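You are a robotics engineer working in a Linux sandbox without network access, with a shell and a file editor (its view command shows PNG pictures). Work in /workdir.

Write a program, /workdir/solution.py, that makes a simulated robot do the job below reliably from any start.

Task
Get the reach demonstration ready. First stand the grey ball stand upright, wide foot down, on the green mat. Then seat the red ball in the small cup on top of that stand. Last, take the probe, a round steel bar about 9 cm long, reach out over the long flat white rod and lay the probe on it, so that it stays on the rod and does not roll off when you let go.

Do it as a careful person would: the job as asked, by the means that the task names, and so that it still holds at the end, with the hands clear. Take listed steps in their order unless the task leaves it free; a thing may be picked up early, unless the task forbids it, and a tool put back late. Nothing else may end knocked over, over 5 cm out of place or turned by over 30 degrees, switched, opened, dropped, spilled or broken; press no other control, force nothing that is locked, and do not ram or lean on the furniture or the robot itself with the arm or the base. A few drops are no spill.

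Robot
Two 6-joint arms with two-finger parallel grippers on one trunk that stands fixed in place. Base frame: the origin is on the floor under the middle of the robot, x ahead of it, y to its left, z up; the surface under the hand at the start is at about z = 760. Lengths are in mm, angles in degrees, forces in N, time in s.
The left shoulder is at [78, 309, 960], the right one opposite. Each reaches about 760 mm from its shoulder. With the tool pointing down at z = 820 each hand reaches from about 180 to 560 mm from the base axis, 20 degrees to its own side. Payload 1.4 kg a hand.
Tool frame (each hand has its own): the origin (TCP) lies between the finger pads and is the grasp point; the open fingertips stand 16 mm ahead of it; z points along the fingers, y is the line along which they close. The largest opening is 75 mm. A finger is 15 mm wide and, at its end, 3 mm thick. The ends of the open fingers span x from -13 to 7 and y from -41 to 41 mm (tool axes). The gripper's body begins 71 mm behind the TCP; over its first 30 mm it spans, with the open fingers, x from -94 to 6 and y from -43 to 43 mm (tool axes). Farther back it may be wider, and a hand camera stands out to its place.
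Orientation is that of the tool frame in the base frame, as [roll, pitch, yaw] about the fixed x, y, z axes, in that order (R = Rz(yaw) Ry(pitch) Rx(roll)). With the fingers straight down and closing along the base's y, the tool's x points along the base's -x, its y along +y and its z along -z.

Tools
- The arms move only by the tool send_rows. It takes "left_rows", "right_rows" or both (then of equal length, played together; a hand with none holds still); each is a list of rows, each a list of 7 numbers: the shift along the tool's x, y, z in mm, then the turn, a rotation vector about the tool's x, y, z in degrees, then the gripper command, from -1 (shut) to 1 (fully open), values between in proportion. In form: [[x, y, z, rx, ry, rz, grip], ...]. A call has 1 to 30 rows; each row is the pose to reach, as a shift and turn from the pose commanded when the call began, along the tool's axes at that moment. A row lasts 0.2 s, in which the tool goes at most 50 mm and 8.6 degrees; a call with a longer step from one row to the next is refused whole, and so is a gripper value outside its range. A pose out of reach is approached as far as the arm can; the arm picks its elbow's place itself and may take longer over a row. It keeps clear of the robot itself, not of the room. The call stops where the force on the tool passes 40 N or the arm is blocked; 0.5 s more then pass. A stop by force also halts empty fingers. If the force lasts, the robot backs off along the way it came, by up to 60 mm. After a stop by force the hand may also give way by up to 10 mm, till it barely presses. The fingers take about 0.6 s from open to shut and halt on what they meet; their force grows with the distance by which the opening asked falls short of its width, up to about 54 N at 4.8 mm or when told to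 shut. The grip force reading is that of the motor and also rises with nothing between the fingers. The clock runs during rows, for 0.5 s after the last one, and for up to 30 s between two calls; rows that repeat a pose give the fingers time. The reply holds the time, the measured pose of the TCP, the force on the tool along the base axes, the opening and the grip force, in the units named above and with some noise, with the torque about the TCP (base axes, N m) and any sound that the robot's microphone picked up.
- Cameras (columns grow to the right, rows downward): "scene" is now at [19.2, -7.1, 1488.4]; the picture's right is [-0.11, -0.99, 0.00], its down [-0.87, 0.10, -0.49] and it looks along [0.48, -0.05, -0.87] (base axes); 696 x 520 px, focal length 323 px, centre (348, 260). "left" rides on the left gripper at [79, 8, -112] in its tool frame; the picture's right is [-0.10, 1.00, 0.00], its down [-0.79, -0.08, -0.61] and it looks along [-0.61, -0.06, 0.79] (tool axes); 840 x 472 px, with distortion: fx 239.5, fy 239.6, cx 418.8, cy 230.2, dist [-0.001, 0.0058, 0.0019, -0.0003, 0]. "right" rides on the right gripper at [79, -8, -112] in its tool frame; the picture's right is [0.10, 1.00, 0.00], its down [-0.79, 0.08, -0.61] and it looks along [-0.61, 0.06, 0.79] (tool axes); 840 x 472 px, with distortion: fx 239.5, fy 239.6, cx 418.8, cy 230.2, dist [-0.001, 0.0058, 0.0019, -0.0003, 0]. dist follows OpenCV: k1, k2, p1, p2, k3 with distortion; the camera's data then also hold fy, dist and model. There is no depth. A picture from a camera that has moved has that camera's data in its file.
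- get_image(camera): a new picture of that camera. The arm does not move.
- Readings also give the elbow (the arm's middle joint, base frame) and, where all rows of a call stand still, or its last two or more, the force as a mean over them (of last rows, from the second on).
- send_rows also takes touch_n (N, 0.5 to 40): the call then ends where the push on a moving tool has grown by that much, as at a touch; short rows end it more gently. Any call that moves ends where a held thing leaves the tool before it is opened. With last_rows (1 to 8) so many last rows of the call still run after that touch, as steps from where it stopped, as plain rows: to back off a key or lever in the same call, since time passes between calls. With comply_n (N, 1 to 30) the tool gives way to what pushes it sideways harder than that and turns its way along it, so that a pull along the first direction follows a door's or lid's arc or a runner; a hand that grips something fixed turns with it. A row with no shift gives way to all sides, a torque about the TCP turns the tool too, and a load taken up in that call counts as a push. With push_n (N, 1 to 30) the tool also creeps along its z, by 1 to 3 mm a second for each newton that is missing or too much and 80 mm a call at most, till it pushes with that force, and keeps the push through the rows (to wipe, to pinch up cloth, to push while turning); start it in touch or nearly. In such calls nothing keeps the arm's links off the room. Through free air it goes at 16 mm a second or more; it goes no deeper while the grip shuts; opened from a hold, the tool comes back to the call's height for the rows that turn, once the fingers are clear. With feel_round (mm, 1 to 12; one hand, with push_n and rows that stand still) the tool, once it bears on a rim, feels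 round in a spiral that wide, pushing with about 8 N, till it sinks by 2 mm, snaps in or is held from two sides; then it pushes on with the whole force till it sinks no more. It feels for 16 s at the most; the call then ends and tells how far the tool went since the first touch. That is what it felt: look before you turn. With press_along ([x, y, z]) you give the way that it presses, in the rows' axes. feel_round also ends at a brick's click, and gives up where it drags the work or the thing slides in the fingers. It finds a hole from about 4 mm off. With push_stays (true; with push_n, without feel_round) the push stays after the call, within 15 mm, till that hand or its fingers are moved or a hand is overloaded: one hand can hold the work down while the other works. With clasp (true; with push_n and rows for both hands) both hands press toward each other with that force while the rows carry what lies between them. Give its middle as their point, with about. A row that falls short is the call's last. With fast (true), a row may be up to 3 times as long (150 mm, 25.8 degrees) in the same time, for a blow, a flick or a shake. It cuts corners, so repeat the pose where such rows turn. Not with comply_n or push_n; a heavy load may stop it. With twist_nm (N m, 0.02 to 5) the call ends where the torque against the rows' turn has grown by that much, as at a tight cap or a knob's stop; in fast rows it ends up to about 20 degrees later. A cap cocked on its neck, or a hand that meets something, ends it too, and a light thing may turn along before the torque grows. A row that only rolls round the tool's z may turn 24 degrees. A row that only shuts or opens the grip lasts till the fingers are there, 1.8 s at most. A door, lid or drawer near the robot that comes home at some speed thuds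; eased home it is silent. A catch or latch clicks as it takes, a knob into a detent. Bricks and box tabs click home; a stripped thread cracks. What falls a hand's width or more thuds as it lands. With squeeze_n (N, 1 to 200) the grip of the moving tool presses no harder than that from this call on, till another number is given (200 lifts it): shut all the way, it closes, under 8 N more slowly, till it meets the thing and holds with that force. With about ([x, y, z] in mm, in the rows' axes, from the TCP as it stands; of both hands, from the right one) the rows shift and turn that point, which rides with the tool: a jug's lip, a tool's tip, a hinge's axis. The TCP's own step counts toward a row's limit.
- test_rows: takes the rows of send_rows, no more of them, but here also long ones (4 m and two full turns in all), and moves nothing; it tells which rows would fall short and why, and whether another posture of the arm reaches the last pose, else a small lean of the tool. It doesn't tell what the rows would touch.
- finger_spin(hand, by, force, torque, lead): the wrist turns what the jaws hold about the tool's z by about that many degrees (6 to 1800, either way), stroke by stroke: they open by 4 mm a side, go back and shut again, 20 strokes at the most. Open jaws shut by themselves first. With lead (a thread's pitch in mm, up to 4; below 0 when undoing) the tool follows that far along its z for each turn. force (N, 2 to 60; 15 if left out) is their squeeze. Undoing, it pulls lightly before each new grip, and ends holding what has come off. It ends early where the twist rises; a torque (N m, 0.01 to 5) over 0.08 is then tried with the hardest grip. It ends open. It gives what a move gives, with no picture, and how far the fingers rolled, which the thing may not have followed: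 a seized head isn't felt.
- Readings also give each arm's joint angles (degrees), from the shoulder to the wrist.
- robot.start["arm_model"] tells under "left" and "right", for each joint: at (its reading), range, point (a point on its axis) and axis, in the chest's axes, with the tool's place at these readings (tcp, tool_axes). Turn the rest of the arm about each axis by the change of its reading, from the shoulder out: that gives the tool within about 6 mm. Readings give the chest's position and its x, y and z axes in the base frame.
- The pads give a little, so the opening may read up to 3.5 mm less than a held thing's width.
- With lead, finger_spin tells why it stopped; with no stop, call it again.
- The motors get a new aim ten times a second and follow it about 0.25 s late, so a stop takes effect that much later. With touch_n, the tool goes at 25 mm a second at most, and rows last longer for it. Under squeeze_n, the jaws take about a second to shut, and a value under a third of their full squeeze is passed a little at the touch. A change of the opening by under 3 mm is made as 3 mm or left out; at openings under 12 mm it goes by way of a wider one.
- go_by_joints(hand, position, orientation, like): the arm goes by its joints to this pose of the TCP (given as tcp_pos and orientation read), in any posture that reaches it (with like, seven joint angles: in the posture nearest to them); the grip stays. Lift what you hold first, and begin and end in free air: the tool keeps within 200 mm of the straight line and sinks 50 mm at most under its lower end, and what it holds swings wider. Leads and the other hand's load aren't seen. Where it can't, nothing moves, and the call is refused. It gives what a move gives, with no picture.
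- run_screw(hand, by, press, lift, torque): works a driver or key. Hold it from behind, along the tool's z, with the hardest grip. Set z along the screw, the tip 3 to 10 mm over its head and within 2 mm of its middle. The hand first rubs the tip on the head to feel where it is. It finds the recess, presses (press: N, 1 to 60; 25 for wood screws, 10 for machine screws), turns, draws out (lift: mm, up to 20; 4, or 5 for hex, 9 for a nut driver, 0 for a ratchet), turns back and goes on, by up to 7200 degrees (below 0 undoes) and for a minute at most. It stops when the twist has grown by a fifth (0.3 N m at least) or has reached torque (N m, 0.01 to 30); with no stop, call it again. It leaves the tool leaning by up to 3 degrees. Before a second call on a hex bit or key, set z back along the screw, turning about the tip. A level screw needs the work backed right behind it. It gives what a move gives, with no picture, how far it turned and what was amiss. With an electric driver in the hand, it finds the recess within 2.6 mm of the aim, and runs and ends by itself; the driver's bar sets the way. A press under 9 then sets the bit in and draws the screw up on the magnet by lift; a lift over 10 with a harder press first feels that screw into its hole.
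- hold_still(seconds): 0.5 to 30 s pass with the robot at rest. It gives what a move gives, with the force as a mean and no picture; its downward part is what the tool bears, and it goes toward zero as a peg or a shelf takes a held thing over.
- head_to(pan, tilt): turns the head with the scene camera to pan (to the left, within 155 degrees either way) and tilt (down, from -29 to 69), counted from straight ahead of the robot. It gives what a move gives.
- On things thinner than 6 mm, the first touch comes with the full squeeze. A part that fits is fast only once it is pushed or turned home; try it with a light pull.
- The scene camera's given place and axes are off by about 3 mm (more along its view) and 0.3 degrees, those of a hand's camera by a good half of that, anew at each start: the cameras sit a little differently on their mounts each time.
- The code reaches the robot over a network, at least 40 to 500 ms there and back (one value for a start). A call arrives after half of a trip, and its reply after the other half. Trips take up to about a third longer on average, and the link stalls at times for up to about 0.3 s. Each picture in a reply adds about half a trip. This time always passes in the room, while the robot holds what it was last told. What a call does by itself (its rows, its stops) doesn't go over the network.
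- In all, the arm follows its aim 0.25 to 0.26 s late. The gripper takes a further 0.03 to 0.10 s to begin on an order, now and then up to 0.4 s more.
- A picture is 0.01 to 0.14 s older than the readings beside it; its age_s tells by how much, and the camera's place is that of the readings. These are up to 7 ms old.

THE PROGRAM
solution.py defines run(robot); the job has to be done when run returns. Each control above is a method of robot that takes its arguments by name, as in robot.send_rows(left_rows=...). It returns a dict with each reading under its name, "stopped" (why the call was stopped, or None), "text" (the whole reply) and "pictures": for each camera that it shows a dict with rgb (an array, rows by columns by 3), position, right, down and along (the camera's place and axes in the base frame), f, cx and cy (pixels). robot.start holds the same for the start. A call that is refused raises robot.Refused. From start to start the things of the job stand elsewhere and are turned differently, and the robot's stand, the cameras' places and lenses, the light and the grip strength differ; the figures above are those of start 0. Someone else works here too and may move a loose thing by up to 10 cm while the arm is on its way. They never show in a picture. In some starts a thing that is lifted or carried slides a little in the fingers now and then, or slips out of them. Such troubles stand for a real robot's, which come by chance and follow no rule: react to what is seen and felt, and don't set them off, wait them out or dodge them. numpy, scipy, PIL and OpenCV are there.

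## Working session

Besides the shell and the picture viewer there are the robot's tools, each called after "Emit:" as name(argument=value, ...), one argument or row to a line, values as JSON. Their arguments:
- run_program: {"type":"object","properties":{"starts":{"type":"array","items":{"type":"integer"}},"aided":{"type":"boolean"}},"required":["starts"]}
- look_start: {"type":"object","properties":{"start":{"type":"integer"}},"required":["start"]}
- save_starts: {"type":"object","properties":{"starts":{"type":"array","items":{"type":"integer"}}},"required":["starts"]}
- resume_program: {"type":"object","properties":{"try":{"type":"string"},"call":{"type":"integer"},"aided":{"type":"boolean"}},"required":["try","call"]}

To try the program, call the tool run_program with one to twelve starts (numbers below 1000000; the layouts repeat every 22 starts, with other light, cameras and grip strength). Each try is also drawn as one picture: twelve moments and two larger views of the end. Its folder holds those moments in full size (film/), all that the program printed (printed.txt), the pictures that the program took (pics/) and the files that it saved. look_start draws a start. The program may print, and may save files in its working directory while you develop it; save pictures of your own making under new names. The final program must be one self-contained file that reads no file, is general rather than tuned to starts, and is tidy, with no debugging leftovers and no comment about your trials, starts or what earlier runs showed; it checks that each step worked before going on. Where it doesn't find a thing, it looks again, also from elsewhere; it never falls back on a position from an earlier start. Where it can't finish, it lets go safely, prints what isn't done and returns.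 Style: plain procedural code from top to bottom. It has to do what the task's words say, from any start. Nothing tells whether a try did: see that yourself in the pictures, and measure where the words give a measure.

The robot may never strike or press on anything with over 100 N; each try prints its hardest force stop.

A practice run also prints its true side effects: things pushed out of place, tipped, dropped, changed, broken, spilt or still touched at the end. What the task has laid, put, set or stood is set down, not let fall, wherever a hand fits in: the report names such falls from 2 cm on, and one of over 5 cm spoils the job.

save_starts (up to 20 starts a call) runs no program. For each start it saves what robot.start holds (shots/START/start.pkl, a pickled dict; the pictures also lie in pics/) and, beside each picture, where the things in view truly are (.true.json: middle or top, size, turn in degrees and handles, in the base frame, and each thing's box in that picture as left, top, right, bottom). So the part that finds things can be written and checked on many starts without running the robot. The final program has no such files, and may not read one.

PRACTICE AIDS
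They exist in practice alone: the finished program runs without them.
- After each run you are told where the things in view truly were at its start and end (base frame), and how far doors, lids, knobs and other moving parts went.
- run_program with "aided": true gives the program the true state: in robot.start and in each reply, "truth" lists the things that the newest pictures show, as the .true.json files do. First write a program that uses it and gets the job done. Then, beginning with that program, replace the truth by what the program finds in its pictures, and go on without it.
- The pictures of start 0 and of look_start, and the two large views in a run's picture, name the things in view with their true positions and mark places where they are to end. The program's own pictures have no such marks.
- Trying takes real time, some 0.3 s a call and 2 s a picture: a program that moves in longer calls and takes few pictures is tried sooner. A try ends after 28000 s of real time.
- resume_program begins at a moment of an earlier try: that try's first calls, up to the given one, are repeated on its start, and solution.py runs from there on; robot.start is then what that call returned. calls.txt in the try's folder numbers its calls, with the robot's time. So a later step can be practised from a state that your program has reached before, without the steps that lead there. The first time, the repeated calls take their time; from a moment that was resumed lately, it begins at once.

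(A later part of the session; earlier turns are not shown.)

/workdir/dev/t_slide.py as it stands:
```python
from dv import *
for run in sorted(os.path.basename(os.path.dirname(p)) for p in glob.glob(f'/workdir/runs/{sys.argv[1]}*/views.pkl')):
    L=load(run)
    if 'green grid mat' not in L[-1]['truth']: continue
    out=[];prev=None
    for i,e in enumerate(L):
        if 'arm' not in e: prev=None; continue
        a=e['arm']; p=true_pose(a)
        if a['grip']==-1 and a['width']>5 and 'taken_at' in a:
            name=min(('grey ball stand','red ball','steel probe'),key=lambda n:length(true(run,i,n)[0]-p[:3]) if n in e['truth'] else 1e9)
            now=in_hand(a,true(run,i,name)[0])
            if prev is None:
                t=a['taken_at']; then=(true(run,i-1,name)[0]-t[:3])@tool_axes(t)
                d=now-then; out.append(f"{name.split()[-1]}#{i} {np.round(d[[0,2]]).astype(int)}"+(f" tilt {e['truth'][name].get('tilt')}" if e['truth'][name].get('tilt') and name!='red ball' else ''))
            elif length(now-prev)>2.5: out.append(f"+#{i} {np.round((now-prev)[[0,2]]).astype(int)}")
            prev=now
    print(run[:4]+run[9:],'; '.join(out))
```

Emit:
run_program(
  starts=[31,32,33,34,35,36,37,38,40,42,43,61],
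  aided=true,
)

```text
start 31: the program ran to its end; ended at 267 s after 186 calls; force stops 0; side effects: none; picture: runs/017_start31/film.png
truly, at the start (base frame, mm): grey ball stand middle [387.0, 49.0, 793.0], turned 179.0 degrees; green grid mat middle [636.0, -40.0, 761.0], turned -90.0 degrees; red ball middle [571.0, -19.0, 775.0], turned 123.0 degrees; ball stand cup top [385.0, 49.0, 819.0], turned 179.0 degrees; steel probe middle [598.0, -273.0, 768.0], turned -150.0 degrees; white rod middle [271.0, -202.0, 764.0], turned -98.0 degrees; paper letter x middle [498.0, 187.0, 762.0], turned -90.0 degrees; aluminium profile post middle [678.0, -214.0, 840.0], turned -88.0 degrees; black notched shim middle [672.0, -1.0, 764.0], turned -90.0 degrees; esc key middle [407.0, -499.0, 793.0], slid to -0.0 (shut 0.0, open 3.0); media web key middle [435.0, -490.0, 793.0], slid to -0.0 (shut 0.0, open 1.0); grave key middle [387.0, -509.0, 791.0], slid to -0.0 (shut 0.0, open 3.0); tab key middle [372.0, -522.0, 790.0], slid to -0.0 (shut 0.0, open 3.0)
truly, at the end (base frame, mm): grey ball stand middle [467.0, 58.0, 794.0], turned 179.0 degrees; green grid mat middle [636.0, -40.0, 761.0], turned -90.0 degrees; red ball middle [467.0, 58.0, 834.0], turned 72.0 degrees; ball stand cup top [467.0, 58.0, 820.0], turned 179.0 degrees; steel probe middle [278.0, -133.0, 770.0], turned -98.0 degrees; white rod middle [271.0, -201.0, 764.0], turned -98.0 degrees; ctrl key middle [321.0, -547.0, 785.0], slid to -0.0 (shut 0.0, open 3.0); fn key middle [333.0, -571.0, 785.0], slid to -0.0 (shut 0.0, open 3.0); shift key middle [342.0, -545.0, 787.0], slid to -0.0 (shut 0.0, open 3.0); caps key middle [356.0, -532.0, 788.0], slid to -0.0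 (shut 0.0, open 3.0); alt key middle [344.0, -592.0, 785.0], slid to -0.0 (shut 0.0, open 3.0); letter z key middle [355.0, -573.0, 787.0], slid to -0.0 (shut 0.0, open 3.0); letter a key middle [368.0, -556.0, 788.0], slid to -0.0 (shut 0.0, open 3.0); tab key middle [372.0, -522.0, 790.0], slid to -0.0 (shut 0.0, open 3.0); letter x key middle [364.0, -590.0, 787.0], slid to -0.0 (shut 0.0, open 3.0); letter s key middle [377.0, -573.0, 788.0], slid to -0.0 (shut 0.0, open 3.0)
truly, parts that move: esc key slides from 0 (shut) to 3 (open) mm: -0 at the start, -0 to -0 on the way, -0 at the end; media web key slides from 0 (shut) to 1 (open) mm: -0 at the start, -0 to -0 on the way, -0 at the end; grave key slides from 0 (shut) to 3 (open) mm: -0 at the start, -0 to -0 on the way, -0 at the end; tab key slides from 0 (shut) to 3 (open) mm: -0 at the start, -0 to -0 on the way, -0 at the end; ctrl key slides from 0 (shut) to 3 (open) mm: -0 at the start, -0 to -0 on the way, -0 at the end; fn key slides from 0 (shut) to 3 (open) mm: -0 at the start, -0 to -0 on the way, -0 at the end; shift key slides from 0 (shut) to 3 (open) mm: -0 at the start, -0 to -0 on the way, -0 at the end; caps key slides from 0 (shut) to 3 (open) mm: -0 at the start, -0 to -0 on the way, -0 at the end
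Done: stand on the mat, ball in the cup, probe on the rod
t 267.1 pics 48 tries 3 stops 0

start 32: the program ran to its end; ended at 213 s after 158 calls; force stops 0; side effects: none; picture: runs/017_start32/film.png
truly, at the start (base frame, mm): grey ball stand middle [389.0, 200.0, 793.0], turned -90.0 degrees; green grid mat middle [636.0, 60.0, 761.0], turned -90.0 degrees; red ball middle [547.0, 8.0, 775.0], turned 127.0 degrees; ball stand cup top [387.0, 200.0, 819.0], turned -90.0 degrees; steel probe middle [488.0, -207.0, 768.0], turned 156.0 degrees; white rod middle [292.0, -39.0, 764.0], turned 96.0 degrees; paper letter x middle [498.0, 287.0, 762.0], turned -90.0 degrees; esc key middle [407.0, -399.0, 793.0], slid to -0.0 (shut 0.0, open 3.0); grave key middle [387.0, -409.0, 791.0], slid to -0.0 (shut 0.0, open 3.0); media web key middle [435.0, -390.0, 793.0], slid to -0.0 (shut 0.0, open 1.0); tab key middle [372.0, -422.0, 790.0], slid to -0.0 (shut 0.0, open 3.0); black notched shim middle [672.0, 99.0, 764.0], turned -90.0 degrees; caps key middle [356.0, -432.0, 788.0], slid to -0.0 (shut 0.0, open 3.0); one key middle [396.0, -426.0, 791.0], slid to -0.0 (shut 0.0, open 3.0); ctrl key middle [321.0, -447.0, 785.0], slid to -0.0 (shut 0.0, open 3.0); media mail key middle [443.0, -407.0, 793.0], slid to -0.0 (shut 0.0, open 1.0)
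truly, at the end (base frame, mm): grey ball stand middle [537.0, 154.0, 794.0], turned -90.0 degrees; green grid mat middle [636.0, 60.0, 761.0], turned -90.0 degrees; red ball middle [537.0, 154.0, 834.0], turned 114.0 degrees; ball stand cup top [537.0, 154.0, 820.0], turned -90.0 degrees; steel probe middle [289.0, -41.0, 770.0], turned -84.0 degrees; white rod middle [291.0, -39.0, 764.0], turned 96.0 degrees; ctrl key middle [321.0, -447.0, 785.0], slid to -0.0 (shut 0.0, open 3.0); fn key middle [333.0, -471.0, 785.0], slid to -0.0 (shut 0.0, open 3.0); alt key middle [344.0, -492.0, 785.0], slid to -0.0 (shut 0.0, open 3.0); shift key middle [342.0, -445.0, 787.0], slid to -0.0 (shut 0.0, open 3.0); letter z key middle [355.0, -473.0, 787.0], slid to -0.0 (shut 0.0, open 3.0); letter x key middle [364.0, -490.0, 787.0], slid to -0.0 (shut 0.0, open 3.0); caps key middle [356.0, -432.0, 788.0], slid to -0.0 (shut 0.0, open 3.0); letter c key middle [373.0, -507.0, 787.0], slid to -0.0 (shut 0.0, open 3.0); letter a key middle [368.0, -456.0, 788.0], slid to -0.0 (shut 0.0, open 3.0); letter s key middle [377.0, -473.0, 788.0], slid to -0.0 (shut 0.0, open 3.0)
truly, parts that move: esc key slides from 0 (shut) to 3 (open) mm: -0 at the start, -0 to -0 on the way, -0 at the end; grave key slides from 0 (shut) to 3 (open) mm: -0 at the start, -0 to -0 on the way, -0 at the end; media web key slides from 0 (shut) to 1 (open) mm: -0 at the start, -0 to -0 on the way, -0 at the end; tab key slides from 0 (shut) to 3 (open) mm: -0 at the start, -0 to -0 on the way, -0 at the end; caps key slides from 0 (shut) to 3 (open) mm: -0 at the start, -0 to -0 on the way, -0 at the end; one key slides from 0 (shut) to 3 (open) mm: -0 at the start, -0 to -0 on the way, -0 at the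 end; ctrl key slides from 0 (shut) to 3 (open) mm: -0 at the start, -0 to -0 on the way, -0 at the end; media mail key slides from 0 (shut) to 1 (open) mm: -0 at the start, -0 to -0 on the way, -0 at the end
Done: stand on the mat, ball in the cup, probe on the rod
t 212.5 pics 39 tries 3 stops 0

start 33: the program ran to its end; ended at 245 s after 185 calls; force stops 0; side effects: none; picture: runs/017_start33/film.png
truly, at the start (base frame, mm): grey ball stand middle [389.0, 200.0, 793.0], turned -90.0 degrees; green grid mat middle [636.0, 60.0, 761.0], turned -90.0 degrees; red ball middle [575.0, 126.0, 775.0], turned -98.0 degrees; ball stand cup top [387.0, 200.0, 819.0], turned -90.0 degrees; steel probe middle [585.0, -193.0, 768.0], turned -170.0 degrees; white rod middle [348.0, -106.0, 764.0], turned -95.0 degrees; paper letter x middle [498.0, 287.0, 762.0], turned -90.0 degrees; esc key middle [407.0, -399.0, 793.0], slid to -0.0 (shut 0.0, open 3.0); grave key middle [387.0, -409.0, 791.0], slid to -0.0 (shut 0.0, open 3.0); media web key middle [435.0, -390.0, 793.0], slid to -0.0 (shut 0.0, open 1.0); tab key middle [372.0, -422.0, 790.0], slid to -0.0 (shut 0.0, open 3.0); caps key middle [356.0, -432.0, 788.0], slid to -0.0 (shut 0.0, open 3.0); one key middle [396.0, -426.0, 791.0], slid to -0.0 (shut 0.0, open 3.0); ctrl key middle [321.0, -447.0, 785.0], slid to -0.0 (shut 0.0, open 3.0); media mail key middle [443.0, -407.0, 793.0], slid to -0.0 (shut 0.0, open 1.0); shift key middle [342.0, -445.0, 787.0], slid to -0.0 (shut 0.0, open 3.0)
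truly, at the end (base frame, mm): grey ball stand middle [468.0, 38.0, 794.0], turned -106.0 degrees; green grid mat middle [636.0, 60.0, 761.0], turned -90.0 degrees; red ball middle [468.0, 38.0, 834.0], turned -117.0 degrees; ball stand cup top [468.0, 38.0, 820.0], turned -106.0 degrees; steel probe middle [343.0, -105.0, 770.0], turned -95.0 degrees; white rod middle [346.0, -105.0, 764.0], turned -95.0 degrees; ctrl key middle [321.0, -447.0, 785.0], slid to -0.0 (shut 0.0, open 3.0); fn key middle [333.0, -471.0, 785.0], slid to -0.0 (shut 0.0, open 3.0); alt key middle [344.0, -492.0, 785.0], slid to -0.0 (shut 0.0, open 3.0); shift key middle [342.0, -445.0, 787.0], slid to -0.0 (shut 0.0, open 3.0); letter z key middle [355.0, -473.0, 787.0], slid to -0.0 (shut 0.0, open 3.0); letter x key middle [364.0, -490.0, 787.0], slid to -0.0 (shut 0.0, open 3.0); caps key middle [356.0, -432.0, 788.0], slid to -0.0 (shut 0.0, open 3.0); letter a key middle [368.0, -456.0, 788.0], slid to -0.0 (shut 0.0, open 3.0); letter c key middle [373.0, -507.0, 787.0], slid to -0.0 (shut 0.0, open 3.0); letter s key middle [377.0, -473.0, 788.0], slid to -0.0 (shut 0.0, open 3.0)
truly, parts that move: esc key slides from 0 (shut) to 3 (open) mm: -0 at the start, -0 to -0 on the way, -0 at the end; grave key slides from 0 (shut) to 3 (open) mm: -0 at the start, -0 to -0 on the way, -0 at the end; media web key slides from 0 (shut) to 1 (open) mm: -0 at the start, -0 to -0 on the way, -0 at the end; tab key slides from 0 (shut) to 3 (open) mm: -0 at the start, -0 to -0 on the way, -0 at the end; caps key slides from 0 (shut) to 3 (open) mm: -0 at the start, -0 to -0 on the way, -0 at the end; one key slides from 0 (shut) to 3 (open) mm: -0 at the start, -0 to -0 on the way, -0 at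 the end; ctrl key slides from 0 (shut) to 3 (open) mm: -0 at the start, -0 to -0 on the way, -0 at the end; media mail key slides from 0 (shut) to 1 (open) mm: -0 at the start, -0 to -0 on the way, -0 at the end
Done: stand on the mat, ball in the cup, probe on the rod
t 244.9 pics 46 tries 3 stops 0

start 34: the program ran to its end; ended at 213 s after 161 calls; force stops 0; side effects: none; picture: runs/017_start34/film.png
truly, at the start (base frame, mm): grey ball stand middle [389.0, 150.0, 793.0], turned -90.0 degrees; green grid mat middle [636.0, 10.0, 761.0], turned -90.0 degrees; red ball middle [465.0, -57.0, 775.0], turned 30.0 degrees; ball stand cup top [387.0, 150.0, 819.0], turned -90.0 degrees; steel probe middle [509.0, -212.0, 768.0], turned 170.0 degrees; white rod middle [270.0, -76.0, 764.0], turned 106.0 degrees; paper letter x middle [498.0, 237.0, 762.0], turned -90.0 degrees; aluminium profile post middle [678.0, -164.0, 840.0], turned -88.0 degrees; media web key middle [435.0, -440.0, 793.0], slid to -0.0 (shut 0.0, open 1.0); esc key middle [407.0, -449.0, 793.0], slid to -0.0 (shut 0.0, open 3.0); grave key middle [387.0, -459.0, 791.0], slid to -0.0 (shut 0.0, open 3.0); tab key middle [372.0, -472.0, 790.0], slid to -0.0 (shut 0.0, open 3.0); media mail key middle [443.0, -457.0, 793.0], slid to -0.0 (shut 0.0, open 1.0); one key middle [396.0, -476.0, 791.0], slid to -0.0 (shut 0.0, open 3.0); caps key middle [356.0, -482.0, 788.0], slid to -0.0 (shut 0.0, open 3.0); media find key middle [452.0, -474.0, 793.0], slid to -0.0 (shut 0.0, open 1.0)
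truly, at the end (base frame, mm): grey ball stand middle [467.0, 112.0, 794.0], turned -91.0 degrees; green grid mat middle [636.0, 10.0, 761.0], turned -90.0 degrees; red ball middle [467.0, 112.0, 834.0], turned 61.0 degrees; ball stand cup top [467.0, 112.0, 820.0], turned -91.0 degrees; steel probe middle [271.0, -86.0, 770.0], turned -73.0 degrees; white rod middle [270.0, -77.0, 764.0], turned 106.0 degrees; ctrl key middle [321.0, -497.0, 785.0], slid to -0.0 (shut 0.0, open 3.0); fn key middle [333.0, -521.0, 785.0], slid to -0.0 (shut 0.0, open 3.0); shift key middle [342.0, -495.0, 787.0], slid to -0.0 (shut 0.0, open 3.0); alt key middle [344.0, -542.0, 785.0], slid to -0.0 (shut 0.0, open 3.0); letter z key middle [355.0, -523.0, 787.0], slid to -0.0 (shut 0.0, open 3.0); caps key middle [356.0, -482.0, 788.0], slid to -0.0 (shut 0.0, open 3.0); letter x key middle [364.0, -540.0, 787.0], slid to -0.0 (shut 0.0, open 3.0); letter a key middle [368.0, -506.0, 788.0], slid to -0.0 (shut 0.0, open 3.0); tab key middle [372.0, -472.0, 790.0], slid to -0.0 (shut 0.0, open 3.0); letter s key middle [377.0, -523.0, 788.0], slid to -0.0 (shut 0.0, open 3.0)
truly, parts that move: media web key slides from 0 (shut) to 1 (open) mm: -0 at the start, -0 to -0 on the way, -0 at the end; esc key slides from 0 (shut) to 3 (open) mm: -0 at the start, -0 to -0 on the way, -0 at the end; grave key slides from 0 (shut) to 3 (open) mm: -0 at the start, -0 to -0 on the way, -0 at the end; tab key slides from 0 (shut) to 3 (open) mm: -0 at the start, -0 to -0 on the way, -0 at the end; media mail key slides from 0 (shut) to 1 (open) mm: -0 at the start, -0 to -0 on the way, -0 at the end; one key slides from 0 (shut) to 3 (open) mm: -0 at the start, -0 to -0 on the way, -0 at the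 end; caps key slides from 0 (shut) to 3 (open) mm: -0 at the start, -0 to -0 on the way, -0 at the end; media find key slides from 0 (shut) to 1 (open) mm: -0 at the start, -0 to -0 on the way, -0 at the end
Done: stand on the mat, ball in the cup, probe on the rod
t 212.8 pics 37 tries 3 stops 0

start 35: the program ran to its end; ended at 221 s after 166 calls; force stops 0; side effects: none; picture: runs/017_start35/film.png
truly, at the start (base frame, mm): grey ball stand middle [439.0, 200.0, 793.0], turned -90.0 degrees; green grid mat middle [686.0, 60.0, 761.0], turned -90.0 degrees; red ball middle [613.0, 148.0, 775.0], turned -119.0 degrees; ball stand cup top [437.0, 200.0, 819.0], turned -90.0 degrees; steel probe middle [422.0, -298.0, 768.0], turned 147.0 degrees; white rod middle [295.0, 19.0, 764.0], turned 91.0 degrees; grave key middle [437.0, -409.0, 791.0], slid to -0.0 (shut 0.0, open 3.0); esc key middle [457.0, -399.0, 793.0], slid to -0.0 (shut 0.0, open 3.0); tab key middle [422.0, -422.0, 790.0], slid to -0.0 (shut 0.0, open 3.0); media web key middle [485.0, -390.0, 793.0], slid to -0.0 (shut 0.0, open 1.0); caps key middle [406.0, -432.0, 788.0], slid to -0.0 (shut 0.0, open 3.0); ctrl key middle [372.0, -447.0, 785.0], slid to -0.0 (shut 0.0, open 3.0); shift key middle [392.0, -445.0, 787.0], slid to -0.0 (shut 0.0, open 3.0); one key middle [446.0, -426.0, 791.0], slid to -0.0 (shut 0.0, open 3.0); blue cube middle [570.0, 650.0, 775.0], turned -79.0 degrees; media mail key middle [494.0, -407.0, 793.0], slid to -0.0 (shut 0.0, open 1.0)
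truly, at the end (base frame, mm): grey ball stand middle [507.0, 43.0, 794.0], turned -106.0 degrees; green grid mat middle [686.0, 60.0, 761.0], turned -90.0 degrees; red ball middle [507.0, 43.0, 834.0], turned -132.0 degrees; ball stand cup top [507.0, 43.0, 820.0], turned -106.0 degrees; steel probe middle [293.0, 16.0, 770.0], turned -89.0 degrees; white rod middle [295.0, 19.0, 764.0], turned 91.0 degrees; ctrl key middle [372.0, -447.0, 785.0], slid to -0.0 (shut 0.0, open 3.0); fn key middle [383.0, -471.0, 785.0], slid to -0.0 (shut 0.0, open 3.0); alt key middle [394.0, -492.0, 785.0], slid to -0.0 (shut 0.0, open 3.0); shift key middle [392.0, -445.0, 787.0], slid to -0.0 (shut 0.0, open 3.0); letter z key middle [406.0, -473.0, 787.0], slid to -0.0 (shut 0.0, open 3.0); letter x key middle [414.0, -490.0, 787.0], slid to -0.0 (shut 0.0, open 3.0); caps key middle [406.0, -432.0, 788.0], slid to -0.0 (shut 0.0, open 3.0); letter a key middle [418.0, -456.0, 788.0], slid to -0.0 (shut 0.0, open 3.0); letter c key middle [423.0, -507.0, 787.0], slid to -0.0 (shut 0.0, open 3.0); letter s key middle [427.0, -473.0, 788.0], slid to -0.0 (shut 0.0, open 3.0)
truly, parts that move: grave key slides from 0 (shut) to 3 (open) mm: -0 at the start, -0 to -0 on the way, -0 at the end; esc key slides from 0 (shut) to 3 (open) mm: -0 at the start, -0 to -0 on the way, -0 at the end; tab key slides from 0 (shut) to 3 (open) mm: -0 at the start, -0 to -0 on the way, -0 at the end; media web key slides from 0 (shut) to 1 (open) mm: -0 at the start, -0 to -0 on the way, -0 at the end; caps key slides from 0 (shut) to 3 (open) mm: -0 at the start, -0 to -0 on the way, -0 at the end; ctrl key slides from 0 (shut) to 3 (open) mm: -0 at the start, -0 to -0 on the way, -0 at the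 end; shift key slides from 0 (shut) to 3 (open) mm: -0 at the start, -0 to -0 on the way, -0 at the end; one key slides from 0 (shut) to 3 (open) mm: -0 at the start, -0 to -0 on the way, -0 at the end
Done: stand on the mat, ball in the cup, probe on the rod
t 220.7 pics 41 tries 3 stops 0

start 36: the program ran to its end; ended at 230 s after 144 calls; force stops 0; side effects: none; picture: runs/017_start36/film.png
truly, at the start (base frame, mm): grey ball stand middle [389.0, 150.0, 793.0], turned -90.0 degrees; green grid mat middle [636.0, 10.0, 761.0], turned -90.0 degrees; red ball middle [449.0, 132.0, 775.0], turned -56.0 degrees; ball stand cup top [387.0, 150.0, 819.0], turned -90.0 degrees; steel probe middle [414.0, -189.0, 768.0], turned -165.0 degrees; white rod middle [281.0, 3.0, 764.0], turned -96.0 degrees; paper letter x middle [497.0, 237.0, 762.0], turned -90.0 degrees; black notched shim middle [672.0, 49.0, 764.0], turned -90.0 degrees; esc key middle [407.0, -449.0, 793.0], slid to -0.0 (shut 0.0, open 3.0); media web key middle [435.0, -440.0, 793.0], slid to -0.0 (shut 0.0, open 1.0); aluminium profile post middle [678.0, -163.0, 840.0], turned -88.0 degrees; grave key middle [387.0, -459.0, 791.0], slid to -0.0 (shut 0.0, open 3.0)
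truly, at the end (base frame, mm): grey ball stand middle [459.0, 15.0, 794.0], turned -90.0 degrees; green grid mat middle [636.0, 10.0, 761.0], turned -90.0 degrees; red ball middle [459.0, 15.0, 834.0], turned -53.0 degrees; ball stand cup top [459.0, 15.0, 820.0], turned -90.0 degrees; steel probe middle [282.0, -5.0, 770.0], turned -97.0 degrees; white rod middle [281.0, 3.0, 764.0], turned -96.0 degrees; ctrl key middle [322.0, -497.0, 785.0], slid to -0.0 (shut 0.0, open 3.0); fn key middle [333.0, -521.0, 785.0], slid to -0.0 (shut 0.0, open 3.0); shift key middle [342.0, -495.0, 787.0], slid to -0.0 (shut 0.0, open 3.0); alt key middle [344.0, -542.0, 785.0], slid to -0.0 (shut 0.0, open 3.0); letter z key middle [356.0, -523.0, 787.0], slid to -0.0 (shut 0.0, open 3.0); caps key middle [356.0, -482.0, 788.0], slid to -0.0 (shut 0.0, open 3.0); letter a key middle [368.0, -506.0, 788.0], slid to -0.0 (shut 0.0, open 3.0); letter x key middle [364.0, -540.0, 787.0], slid to -0.0 (shut 0.0, open 3.0); tab key middle [372.0, -472.0, 790.0], slid to -0.0 (shut 0.0, open 3.0); letter s key middle [377.0, -523.0, 788.0], slid to -0.0 (shut 0.0, open 3.0)
truly, parts that move: esc key slides from 0 (shut) to 3 (open) mm: -0 at the start, -0 to -0 on the way, -0 at the end; media web key slides from 0 (shut) to 1 (open) mm: -0 at the start, -0 to -0 on the way, -0 at the end; grave key slides from 0 (shut) to 3 (open) mm: -0 at the start, -0 to -0 on the way, -0 at the end; ctrl key slides from 0 (shut) to 3 (open) mm: -0 at the start, -0 to -0 on the way, -0 at the end; fn key slides from 0 (shut) to 3 (open) mm: -0 at the start, -0 to -0 on the way, -0 at the end; shift key slides from 0 (shut) to 3 (open) mm: -0 at the start, -0 to -0 on the way, -0 at the end; alt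 key slides from 0 (shut) to 3 (open) mm: -0 at the start, -0 to -0 on the way, -0 at the end; caps key slides from 0 (shut) to 3 (open) mm: -0 at the start, -0 to -0 on the way, -0 at the end
Done: stand on the mat, ball in the cup, probe on the rod
t 229.0 pics 36 tries 3 stops 0

start 37: the program ran to its end; ended at 256 s after 158 calls; force stops 0; side effects: none; picture: runs/017_start37/film.png
truly, at the start (base frame, mm): grey ball stand middle [389.0, 300.0, 793.0], turned -90.0 degrees; green grid mat middle [636.0, 160.0, 761.0], turned -90.0 degrees; red ball middle [449.0, 159.0, 775.0], turned -10.0 degrees; ball stand cup top [387.0, 300.0, 819.0], turned -90.0 degrees; steel probe middle [600.0, -173.0, 768.0], turned 91.0 degrees; white rod middle [251.0, 107.0, 764.0], turned 86.0 degrees; paper letter x middle [498.0, 387.0, 762.0], turned -90.0 degrees; esc key middle [407.0, -299.0, 793.0], slid to -0.0 (shut 0.0, open 3.0); grave key middle [387.0, -309.0, 791.0], slid to -0.0 (shut 0.0, open 3.0); media web key middle [435.0, -290.0, 793.0], slid to -0.0 (shut 0.0, open 1.0); tab key middle [372.0, -322.0, 790.0], slid to -0.0 (shut 0.0, open 3.0); caps key middle [356.0, -332.0, 788.0], slid to -0.0 (shut 0.0, open 3.0); one key middle [396.0, -326.0, 791.0], slid to -0.0 (shut 0.0, open 3.0); ctrl key middle [321.0, -347.0, 785.0], slid to -0.0 (shut 0.0, open 3.0); shift key middle [342.0, -345.0, 787.0], slid to -0.0 (shut 0.0, open 3.0); media mail key middle [443.0, -307.0, 793.0], slid to -0.0 (shut 0.0, open 1.0)
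truly, at the end (base frame, mm): grey ball stand middle [523.0, 250.0, 794.0], turned -88.0 degrees; green grid mat middle [636.0, 160.0, 761.0], turned -90.0 degrees; red ball middle [523.0, 250.0, 834.0], turned 37.0 degrees; ball stand cup top [523.0, 250.0, 820.0], turned -88.0 degrees; steel probe middle [249.0, 84.0, 770.0], turned 85.0 degrees; white rod middle [251.0, 107.0, 764.0], turned 86.0 degrees; alt key middle [344.0, -392.0, 785.0], slid to -0.0 (shut 0.0, open 3.0); space key middle [379.0, -462.0, 785.0], slid to -0.0 (shut 0.0, open 3.0); fn key middle [333.0, -371.0, 785.0], slid to -0.0 (shut 0.0, open 3.0); letter c key middle [373.0, -407.0, 787.0], slid to -0.0 (shut 0.0, open 3.0); letter v key middle [381.0, -424.0, 787.0], slid to -0.0 (shut 0.0, open 3.0); letter x key middle [364.0, -390.0, 787.0], slid to -0.0 (shut 0.0, open 3.0); ctrl key middle [321.0, -347.0, 785.0], slid to -0.0 (shut 0.0, open 3.0); letter b key middle [390.0, -441.0, 787.0], slid to -0.0 (shut 0.0, open 3.0); letter z key middle [355.0, -373.0, 787.0], slid to -0.0 (shut 0.0, open 3.0); letter n key middle [398.0, -458.0, 787.0], slid to -0.0 (shut 0.0, open 3.0)
truly, parts that move: esc key slides from 0 (shut) to 3 (open) mm: -0 at the start, -0 to -0 on the way, -0 at the end; grave key slides from 0 (shut) to 3 (open) mm: -0 at the start, -0 to -0 on the way, -0 at the end; media web key slides from 0 (shut) to 1 (open) mm: -0 at the start, -0 to -0 on the way, -0 at the end; tab key slides from 0 (shut) to 3 (open) mm: -0 at the start, -0 to -0 on the way, -0 at the end; caps key slides from 0 (shut) to 3 (open) mm: -0 at the start, -0 to -0 on the way, -0 at the end; one key slides from 0 (shut) to 3 (open) mm: -0 at the start, -0 to -0 on the way, -0 at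 the end; ctrl key slides from 0 (shut) to 3 (open) mm: -0 at the start, -0 to -0 on the way, -0 at the end; shift key slides from 0 (shut) to 3 (open) mm: -0 at the start, -0 to -0 on the way, -0 at the end
Done: stand on the mat, ball in the cup, probe on the rod
t 255.1 pics 38 tries 4 stops 0

start 38: the program ran to its end; ended at 255 s after 149 calls; force stops 0; side effects: none; picture: runs/017_start38/film.png
truly, at the start (base frame, mm): grey ball stand middle [439.0, 100.0, 793.0], turned -90.0 degrees; green grid mat middle [686.0, -40.0, 761.0], turned -90.0 degrees; red ball middle [483.0, -100.0, 775.0], turned -45.0 degrees; ball stand cup top [437.0, 100.0, 819.0], turned -90.0 degrees; steel probe middle [650.0, -365.0, 768.0], turned -173.0 degrees; white rod middle [367.0, -199.0, 764.0], turned 84.0 degrees; esc key middle [457.0, -499.0, 793.0], slid to -0.0 (shut 0.0, open 3.0); blue cube middle [570.0, 550.0, 775.0], turned -79.0 degrees; media web key middle [485.0, -490.0, 793.0], slid to -0.0 (shut 0.0, open 1.0); grave key middle [437.0, -509.0, 791.0], slid to -0.0 (shut 0.0, open 3.0); tab key middle [422.0, -522.0, 790.0], slid to -0.0 (shut 0.0, open 3.0); caps key middle [406.0, -532.0, 788.0], slid to -0.0 (shut 0.0, open 3.0); media mail key middle [493.0, -507.0, 793.0], slid to -0.0 (shut 0.0, open 1.0); one key middle [446.0, -526.0, 791.0], slid to -0.0 (shut 0.0, open 3.0); shift key middle [392.0, -545.0, 787.0], slid to -0.0 (shut 0.0, open 3.0); ctrl key middle [371.0, -547.0, 785.0], slid to -0.0 (shut 0.0, open 3.0)
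truly, at the end (base frame, mm): grey ball stand middle [504.0, 19.0, 794.0], turned -96.0 degrees; green grid mat middle [686.0, -40.0, 761.0], turned -90.0 degrees; red ball middle [504.0, 19.0, 834.0], turned -18.0 degrees; ball stand cup top [504.0, 19.0, 820.0], turned -96.0 degrees; steel probe middle [367.0, -189.0, 770.0], turned -96.0 degrees; white rod middle [364.0, -198.0, 764.0], turned 84.0 degrees; ctrl key middle [371.0, -547.0, 785.0], slid to -0.0 (shut 0.0, open 3.0); fn key middle [383.0, -571.0, 785.0], slid to -0.0 (shut 0.0, open 3.0); shift key middle [392.0, -545.0, 787.0], slid to -0.0 (shut 0.0, open 3.0); caps key middle [406.0, -532.0, 788.0], slid to -0.0 (shut 0.0, open 3.0); alt key middle [394.0, -592.0, 785.0], slid to -0.0 (shut 0.0, open 3.0); letter z key middle [405.0, -573.0, 787.0], slid to -0.0 (shut 0.0, open 3.0); tab key middle [422.0, -522.0, 790.0], slid to -0.0 (shut 0.0, open 3.0); letter a key middle [418.0, -556.0, 788.0], slid to -0.0 (shut 0.0, open 3.0); letter x key middle [414.0, -590.0, 787.0], slid to -0.0 (shut 0.0, open 3.0); letter q key middle [433.0, -543.0, 790.0], slid to -0.0 (shut 0.0, open 3.0)
truly, parts that move: esc key slides from 0 (shut) to 3 (open) mm: -0 at the start, -0 to -0 on the way, -0 at the end; media web key slides from 0 (shut) to 1 (open) mm: -0 at the start, -0 to -0 on the way, -0 at the end; grave key slides from 0 (shut) to 3 (open) mm: -0 at the start, -0 to -0 on the way, -0 at the end; tab key slides from 0 (shut) to 3 (open) mm: -0 at the start, -0 to -0 on the way, -0 at the end; caps key slides from 0 (shut) to 3 (open) mm: -0 at the start, -0 to -0 on the way, -0 at the end; media mail key slides from 0 (shut) to 1 (open) mm: -0 at the start, -0 to -0 on the way, -0 at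 the end; one key slides from 0 (shut) to 3 (open) mm: -0 at the start, -0 to -0 on the way, -0 at the end; shift key slides from 0 (shut) to 3 (open) mm: -0 at the start, -0 to -0 on the way, -0 at the end
Done: stand on the mat, ball in the cup, probe on the rod
t 254.2 pics 33 tries 3 stops 0

start 40: the program ran to its end; ended at 266 s after 162 calls; force stops 0; side effects: none; picture: runs/017_start40/film.png
truly, at the start (base frame, mm): grey ball stand middle [439.0, 150.0, 793.0], turned -90.0 degrees; green grid mat middle [686.0, 10.0, 761.0], turned -90.0 degrees; red ball middle [582.0, 104.0, 775.0], turned -164.0 degrees; ball stand cup top [437.0, 150.0, 819.0], turned -90.0 degrees; steel probe middle [630.0, -252.0, 768.0], turned 74.0 degrees; white rod middle [380.0, -100.0, 764.0], turned -90.0 degrees; blue cube middle [570.0, 600.0, 775.0], turned -79.0 degrees; paper letter x middle [548.0, 237.0, 762.0], turned -90.0 degrees; yellow cube middle [590.0, 655.0, 775.0], turned -88.0 degrees; yellow ball middle [653.0, 480.0, 777.0], turned -90.0 degrees; black ball tray middle [650.0, 480.0, 771.0], turned -86.0 degrees; red cube middle [570.0, 710.0, 775.0], turned -97.0 degrees; blue ball middle [661.0, 440.0, 777.0], turned -90.0 degrees
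truly, at the end (base frame, mm): grey ball stand middle [510.0, -6.0, 794.0], turned -90.0 degrees; green grid mat middle [686.0, 10.0, 761.0], turned -90.0 degrees; red ball middle [510.0, -6.0, 834.0], turned 179.0 degrees; ball stand cup top [510.0, -6.0, 820.0], turned -90.0 degrees; steel probe middle [375.0, -98.0, 770.0], turned 90.0 degrees; white rod middle [378.0, -100.0, 764.0], turned -90.0 degrees; ctrl key middle [371.0, -497.0, 785.0], slid to -0.0 (shut 0.0, open 3.0); fn key middle [383.0, -521.0, 785.0], slid to -0.0 (shut 0.0, open 3.0); shift key middle [392.0, -495.0, 787.0], slid to -0.0 (shut 0.0, open 3.0); alt key middle [394.0, -542.0, 785.0], slid to -0.0 (shut 0.0, open 3.0); caps key middle [406.0, -482.0, 788.0], slid to -0.0 (shut 0.0, open 3.0); letter z key middle [405.0, -523.0, 787.0], slid to -0.0 (shut 0.0, open 3.0); letter a key middle [418.0, -506.0, 788.0], slid to -0.0 (shut 0.0, open 3.0); letter x key middle [414.0, -540.0, 787.0], slid to -0.0 (shut 0.0, open 3.0); tab key middle [422.0, -472.0, 790.0], slid to -0.0 (shut 0.0, open 3.0); letter s key middle [427.0, -523.0, 788.0], slid to -0.0 (shut 0.0, open 3.0)
truly, parts that move: ctrl key slides from 0 (shut) to 3 (open) mm: -0 at the start, -0 to -0 on the way, -0 at the end; fn key slides from 0 (shut) to 3 (open) mm: -0 at the start, -0 to -0 on the way, -0 at the end; shift key slides from 0 (shut) to 3 (open) mm: -0 at the start, -0 to -0 on the way, -0 at the end; alt key slides from 0 (shut) to 3 (open) mm: -0 at the start, -0 to -0 on the way, -0 at the end; letter z key slides from 0 (shut) to 3 (open) mm: -0 at the start, -0 to -0 on the way, -0 at the end; caps key slides from 0 (shut) to 3 (open) mm: -0 at the start, -0 to -0 on the way, -0 at the end; letter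 x key slides from 0 (shut) to 3 (open) mm: -0 at the start, -0 to -0 on the way, -0 at the end; letter a key slides from 0 (shut) to 3 (open) mm: -0 at the start, -0 to -0 on the way, -0 at the end
Done: stand on the mat, ball in the cup, probe on the rod
t 265.6 pics 39 tries 3 stops 0

start 42: the program ran to its end; ended at 322 s after 202 calls; force stops 0; side effects: none; picture: runs/017_start42/film.png
truly, at the start (base frame, mm): grey ball stand middle [439.0, 300.0, 793.0], turned -90.0 degrees; green grid mat middle [686.0, 160.0, 761.0], turned -90.0 degrees; red ball middle [513.0, 220.0, 775.0], turned 28.0 degrees; ball stand cup top [437.0, 300.0, 819.0], turned -90.0 degrees; steel probe middle [555.0, -220.0, 768.0], turned 0.0 degrees; white rod middle [373.0, 163.0, 764.0], turned 91.0 degrees; grave key middle [437.0, -309.0, 791.0], slid to -0.0 (shut 0.0, open 3.0); esc key middle [457.0, -299.0, 793.0], slid to -0.0 (shut 0.0, open 3.0); tab key middle [422.0, -322.0, 790.0], slid to -0.0 (shut 0.0, open 3.0); caps key middle [406.0, -332.0, 788.0], slid to -0.0 (shut 0.0, open 3.0); ctrl key middle [371.0, -347.0, 785.0], slid to -0.0 (shut 0.0, open 3.0); media web key middle [485.0, -290.0, 793.0], slid to -0.0 (shut 0.0, open 1.0); shift key middle [392.0, -345.0, 787.0], slid to -0.0 (shut 0.0, open 3.0); one key middle [446.0, -326.0, 791.0], slid to -0.0 (shut 0.0, open 3.0); letter q key middle [433.0, -343.0, 790.0], slid to -0.0 (shut 0.0, open 3.0); media mail key middle [493.0, -307.0, 793.0], slid to -0.0 (shut 0.0, open 1.0)
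truly, at the end (base frame, mm): grey ball stand middle [631.0, 249.0, 794.0], turned -89.0 degrees; green grid mat middle [686.0, 160.0, 761.0], turned -90.0 degrees; red ball middle [631.0, 249.0, 834.0], turned 8.0 degrees; ball stand cup top [631.0, 249.0, 820.0], turned -89.0 degrees; steel probe middle [372.0, 62.0, 770.0], turned 91.0 degrees; white rod middle [372.0, 163.0, 764.0], turned 91.0 degrees; alt key middle [394.0, -392.0, 785.0], slid to -0.0 (shut 0.0, open 3.0); fn key middle [383.0, -371.0, 785.0], slid to -0.0 (shut 0.0, open 3.0); ctrl key middle [371.0, -347.0, 785.0], slid to -0.0 (shut 0.0, open 3.0); space key middle [429.0, -462.0, 785.0], slid to -0.0 (shut 0.0, open 3.0); letter z key middle [405.0, -373.0, 787.0], slid to -0.0 (shut 0.0, open 3.0); letter x key middle [414.0, -390.0, 787.0], slid to -0.0 (shut 0.0, open 3.0); letter c key middle [423.0, -407.0, 787.0], slid to -0.0 (shut 0.0, open 3.0); shift key middle [392.0, -345.0, 787.0], slid to -0.0 (shut 0.0, open 3.0); letter v key middle [431.0, -424.0, 787.0], slid to -0.0 (shut 0.0, open 3.0); letter b key middle [440.0, -441.0, 787.0], slid to -0.0 (shut 0.0, open 3.0)
truly, parts that move: grave key slides from 0 (shut) to 3 (open) mm: -0 at the start, -0 to -0 on the way, -0 at the end; esc key slides from 0 (shut) to 3 (open) mm: -0 at the start, -0 to -0 on the way, -0 at the end; tab key slides from 0 (shut) to 3 (open) mm: -0 at the start, -0 to -0 on the way, -0 at the end; caps key slides from 0 (shut) to 3 (open) mm: -0 at the start, -0 to -0 on the way, -0 at the end; ctrl key slides from 0 (shut) to 3 (open) mm: -0 at the start, -0 to -0 on the way, -0 at the end; media web key slides from 0 (shut) to 1 (open) mm: -0 at the start, -0 to -0 on the way, -0 at the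 end; shift key slides from 0 (shut) to 3 (open) mm: -0 at the start, -0 to -0 on the way, -0 at the end; one key slides from 0 (shut) to 3 (open) mm: -0 at the start, -0 to -0 on the way, -0 at the end
Done: stand on the mat, ball in the cup, probe on the rod
t 321.7 pics 48 tries 4 stops 1

start 43: the program ran to its end; ended at 262 s after 158 calls; force stops 0; side effects: none; picture: runs/017_start43/film.png
truly, at the start (base frame, mm): grey ball stand middle [389.0, 250.0, 793.0], turned -90.0 degrees; green grid mat middle [636.0, 110.0, 761.0], turned -90.0 degrees; red ball middle [575.0, 102.0, 775.0], turned 179.0 degrees; ball stand cup top [387.0, 250.0, 819.0], turned -90.0 degrees; steel probe middle [525.0, -188.0, 768.0], turned -68.0 degrees; white rod middle [212.0, -3.0, 764.0], turned 85.0 degrees; paper letter x middle [497.0, 337.0, 762.0], turned -90.0 degrees; esc key middle [407.0, -349.0, 793.0], slid to -0.0 (shut 0.0, open 3.0); grave key middle [387.0, -359.0, 791.0], slid to -0.0 (shut 0.0, open 3.0); media web key middle [435.0, -340.0, 793.0], slid to -0.0 (shut 0.0, open 1.0); tab key middle [372.0, -372.0, 790.0], slid to -0.0 (shut 0.0, open 3.0); caps key middle [356.0, -382.0, 788.0], slid to -0.0 (shut 0.0, open 3.0); one key middle [396.0, -376.0, 791.0], slid to -0.0 (shut 0.0, open 3.0); ctrl key middle [322.0, -397.0, 785.0], slid to -0.0 (shut 0.0, open 3.0); shift key middle [342.0, -395.0, 787.0], slid to -0.0 (shut 0.0, open 3.0); media mail key middle [444.0, -357.0, 793.0], slid to -0.0 (shut 0.0, open 1.0)
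truly, at the end (base frame, mm): grey ball stand middle [457.0, 16.0, 794.0], turned -104.0 degrees; green grid mat middle [636.0, 110.0, 761.0], turned -90.0 degrees; red ball middle [457.0, 16.0, 834.0], turned 163.0 degrees; ball stand cup top [457.0, 16.0, 820.0], turned -104.0 degrees; steel probe middle [217.0, 62.0, 770.0], turned -95.0 degrees; white rod middle [212.0, -3.0, 764.0], turned 84.0 degrees; fn key middle [333.0, -421.0, 785.0], slid to -0.0 (shut 0.0, open 3.0); alt key middle [344.0, -442.0, 785.0], slid to -0.0 (shut 0.0, open 3.0); ctrl key middle [322.0, -397.0, 785.0], slid to -0.0 (shut 0.0, open 3.0); letter z key middle [356.0, -423.0, 787.0], slid to -0.0 (shut 0.0, open 3.0); letter x key middle [364.0, -440.0, 787.0], slid to -0.0 (shut 0.0, open 3.0); shift key middle [342.0, -395.0, 787.0], slid to -0.0 (shut 0.0, open 3.0); letter c key middle [373.0, -457.0, 787.0], slid to -0.0 (shut 0.0, open 3.0); letter v key middle [381.0, -474.0, 787.0], slid to -0.0 (shut 0.0, open 3.0); space key middle [379.0, -512.0, 785.0], slid to -0.0 (shut 0.0, open 3.0); letter a key middle [368.0, -406.0, 788.0], slid to -0.0 (shut 0.0, open 3.0)
truly, parts that move: esc key slides from 0 (shut) to 3 (open) mm: -0 at the start, -0 to -0 on the way, -0 at the end; grave key slides from 0 (shut) to 3 (open) mm: -0 at the start, -0 to -0 on the way, -0 at the end; media web key slides from 0 (shut) to 1 (open) mm: -0 at the start, -0 to -0 on the way, -0 at the end; tab key slides from 0 (shut) to 3 (open) mm: -0 at the start, -0 to -0 on the way, -0 at the end; caps key slides from 0 (shut) to 3 (open) mm: -0 at the start, -0 to -0 on the way, -0 at the end; one key slides from 0 (shut) to 3 (open) mm: -0 at the start, -0 to -0 on the way, -0 at the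 end; ctrl key slides from 0 (shut) to 3 (open) mm: -0 at the start, -0 to -0 on the way, -0 at the end; shift key slides from 0 (shut) to 3 (open) mm: -0 at the start, -0 to -0 on the way, -0 at the end
Done: stand on the mat, ball in the cup, probe on the rod
t 261.4 pics 40 tries 3 stops 0

start 61: the program ran to its end; ended at 217 s after 151 calls; force stops 0; side effects: none; picture: runs/017_start61/film.png
truly, at the start (base frame, mm): grey ball stand middle [240.0, 452.0, 793.0], turned -45.0 degrees; green grid mat middle [513.0, 528.0, 761.0], turned -45.0 degrees; red ball middle [435.0, 432.0, 775.0], turned -11.0 degrees; ball stand cup top [238.0, 450.0, 819.0], turned -45.0 degrees; steel probe middle [621.0, 255.0, 768.0], turned -4.0 degrees; white rod middle [322.0, 244.0, 764.0], turned -49.0 degrees; paper letter x middle [255.0, 590.0, 762.0], turned -45.0 degrees; esc key middle [676.0, 41.0, 793.0], slid to -0.0 (shut 0.0, open 3.0)
truly, at the end (base frame, mm): grey ball stand middle [398.0, 543.0, 794.0], turned 4.0 degrees; green grid mat middle [513.0, 527.0, 761.0], turned -45.0 degrees; red ball middle [398.0, 543.0, 834.0], turned 21.0 degrees; ball stand cup top [398.0, 543.0, 820.0], turned 4.0 degrees; steel probe middle [354.0, 210.0, 770.0], turned -48.0 degrees; white rod middle [322.0, 244.0, 764.0], turned -49.0 degrees; paper letter x middle [255.0, 590.0, 762.0], turned -45.0 degrees
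truly, parts that move: esc key slides from 0 (shut) to 3 (open) mm: -0 at the start, -0 to -0 on the way, -0 at the end; media web key slides from 0 (shut) to 1 (open) mm: -0 at the start, -0 to -0 on the way, -0 at the end; ctrl key slides from 0 (shut) to 3 (open) mm: -0 at the start, -0 to -0 on the way, -0 at the end; shift key slides from 0 (shut) to 3 (open) mm: -0 at the start, -0 to -0 on the way, -0 at the end; fn key slides from 0 (shut) to 3 (open) mm: -0 at the start, -0 to -0 on the way, -0 at the end; caps key slides from 0 (shut) to 3 (open) mm: -0 at the start, -0 to -0 on the way, -0 at the end; alt key slides from 0 (shut) to 3 (open) mm: -0 at the start, -0 to -0 on the way, -0 at the end; letter z key slides from 0 (shut) to 3 (open) mm: -0 at the start, -0 to -0 on the way, -0 at the end
Done: stand on the mat, ball in the cup, probe on the rod
t 217.1 pics 39 tries 3 stops 0
```

```bash
cd /workdir/dev && for s in 37 42; do echo == $s; grep "CHOOSE\|STOP\|MOVED\|None\|SOUND\|move False" ../runs/017_start$s/out.txt | sed -E 's/ +/ /g' | cut -c1-120; done; python t_slide.py 017; grep -h "look#" ../runs/01[67]*/out.txt | awk '{print $4}' | sort | uniq -c; grep -l "mount" ../runs/01[67]*/out.txt | wc -l; grep -c "mount" ../runs/01[67]*/out.txt | grep -v ":2"
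```

```text
== 37
 75.8 CHOOSE left [392.1 301.6 805.9 0. 5. 0. ] [525.7 255. 808.2 0. 5. 0. ]
 114.7 CHOOSE left [455.6 160. 782.5 0. 0. 0. ] [522.7 251.8 842.1 45. 20. 0. ]
 160.5 CHOOSE right [ 603.9 -175.5 779.2 90. 15. -12. ] [251.1 110.8 780.3 85.6 15. 0. ]
 175.1 probe#31 None
 188.3 CHOOSE right [ 550.7 -132.1 778. 88. 10. -8. ] [248.8 81.6 780. 85.6 10. 0. ]
== 42
 113.2 CHOOSE left [442.7 302.7 806.9 0. 25. 0. ] [634.4 257.6 809.1 0. 25. 0. ]
 159.3 CHOOSE left [520.1 224.4 783. -15. 5. 0. ] [632.2 261.7 842.1 -30. 30. 0. ]
 213.3 CHOOSE right [ 559.6 -217.1 776.3 0. 15. 0. ] [376.8 99.4 780.3 90.8 15. 0. ]
 245.4 STOP send_rows stopped in row 13 right hand: the held thing left the tool; the commanded pose is now the measured
 245.4 move False [376.8 99.4 810.2 90.8 14.9 0. ] miss [ 156.2 -227.5 -13.8] w 0.0
 256.7 CHOOSE right [ 536.1 -139.3 776. 16. 10. 0. ] [377.2 69. 780. 90.8 10. 0. ]
017_31 stand#34 [1 0] tilt 4; ball#39 [-2  0]; probe#45 [3 5] tilt 11
017_32 stand#25 [1 1] tilt 3; ball#31 [0 0]; probe#36 [0 1] tilt 1
017_33 stand#33 [2 0] tilt 3; ball#38 [-1  0]; probe#43 [-3  2] tilt 17
017_34 stand#23 [ 0 -1] tilt 4; ball#28 [0 0]; probe#34 [-3  1] tilt 1
017_35 stand#26 [1 0] tilt 3; ball#31 [-1  0]; probe#38 [1 1] tilt 2
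017_36 stand#23 [0 0] tilt 3; ball#28 [0 0]; probe#33 [4 1] tilt 3
017_37 stand#22 [1 0] tilt 3; ball#27 [1 0]; probe#35 [-2  0] tilt 170
017_38 stand#20 [1 0] tilt 3; ball#25 [ 1 -1]; probe#30 [ 4 -1] tilt 1
017_40 stand#25 [ 1 -1] tilt 3; ball#30 [-2  1]; probe#36 [0 1] tilt 12
017_42 stand#31 [2 0] tilt 2; ball#36 [0 0]; probe#45 [0 0] tilt 150
017_43 stand#27 [2 0] tilt 4; ball#32 [2 0]; probe#37 [-1  1] tilt 7
017_61 stand#26 [ 1 -1] tilt 1; ball#31 [0 0]; probe#36 [1 0] tilt 1
      3 False
    356 True
22
../runs/016_start23/out.txt:1
```

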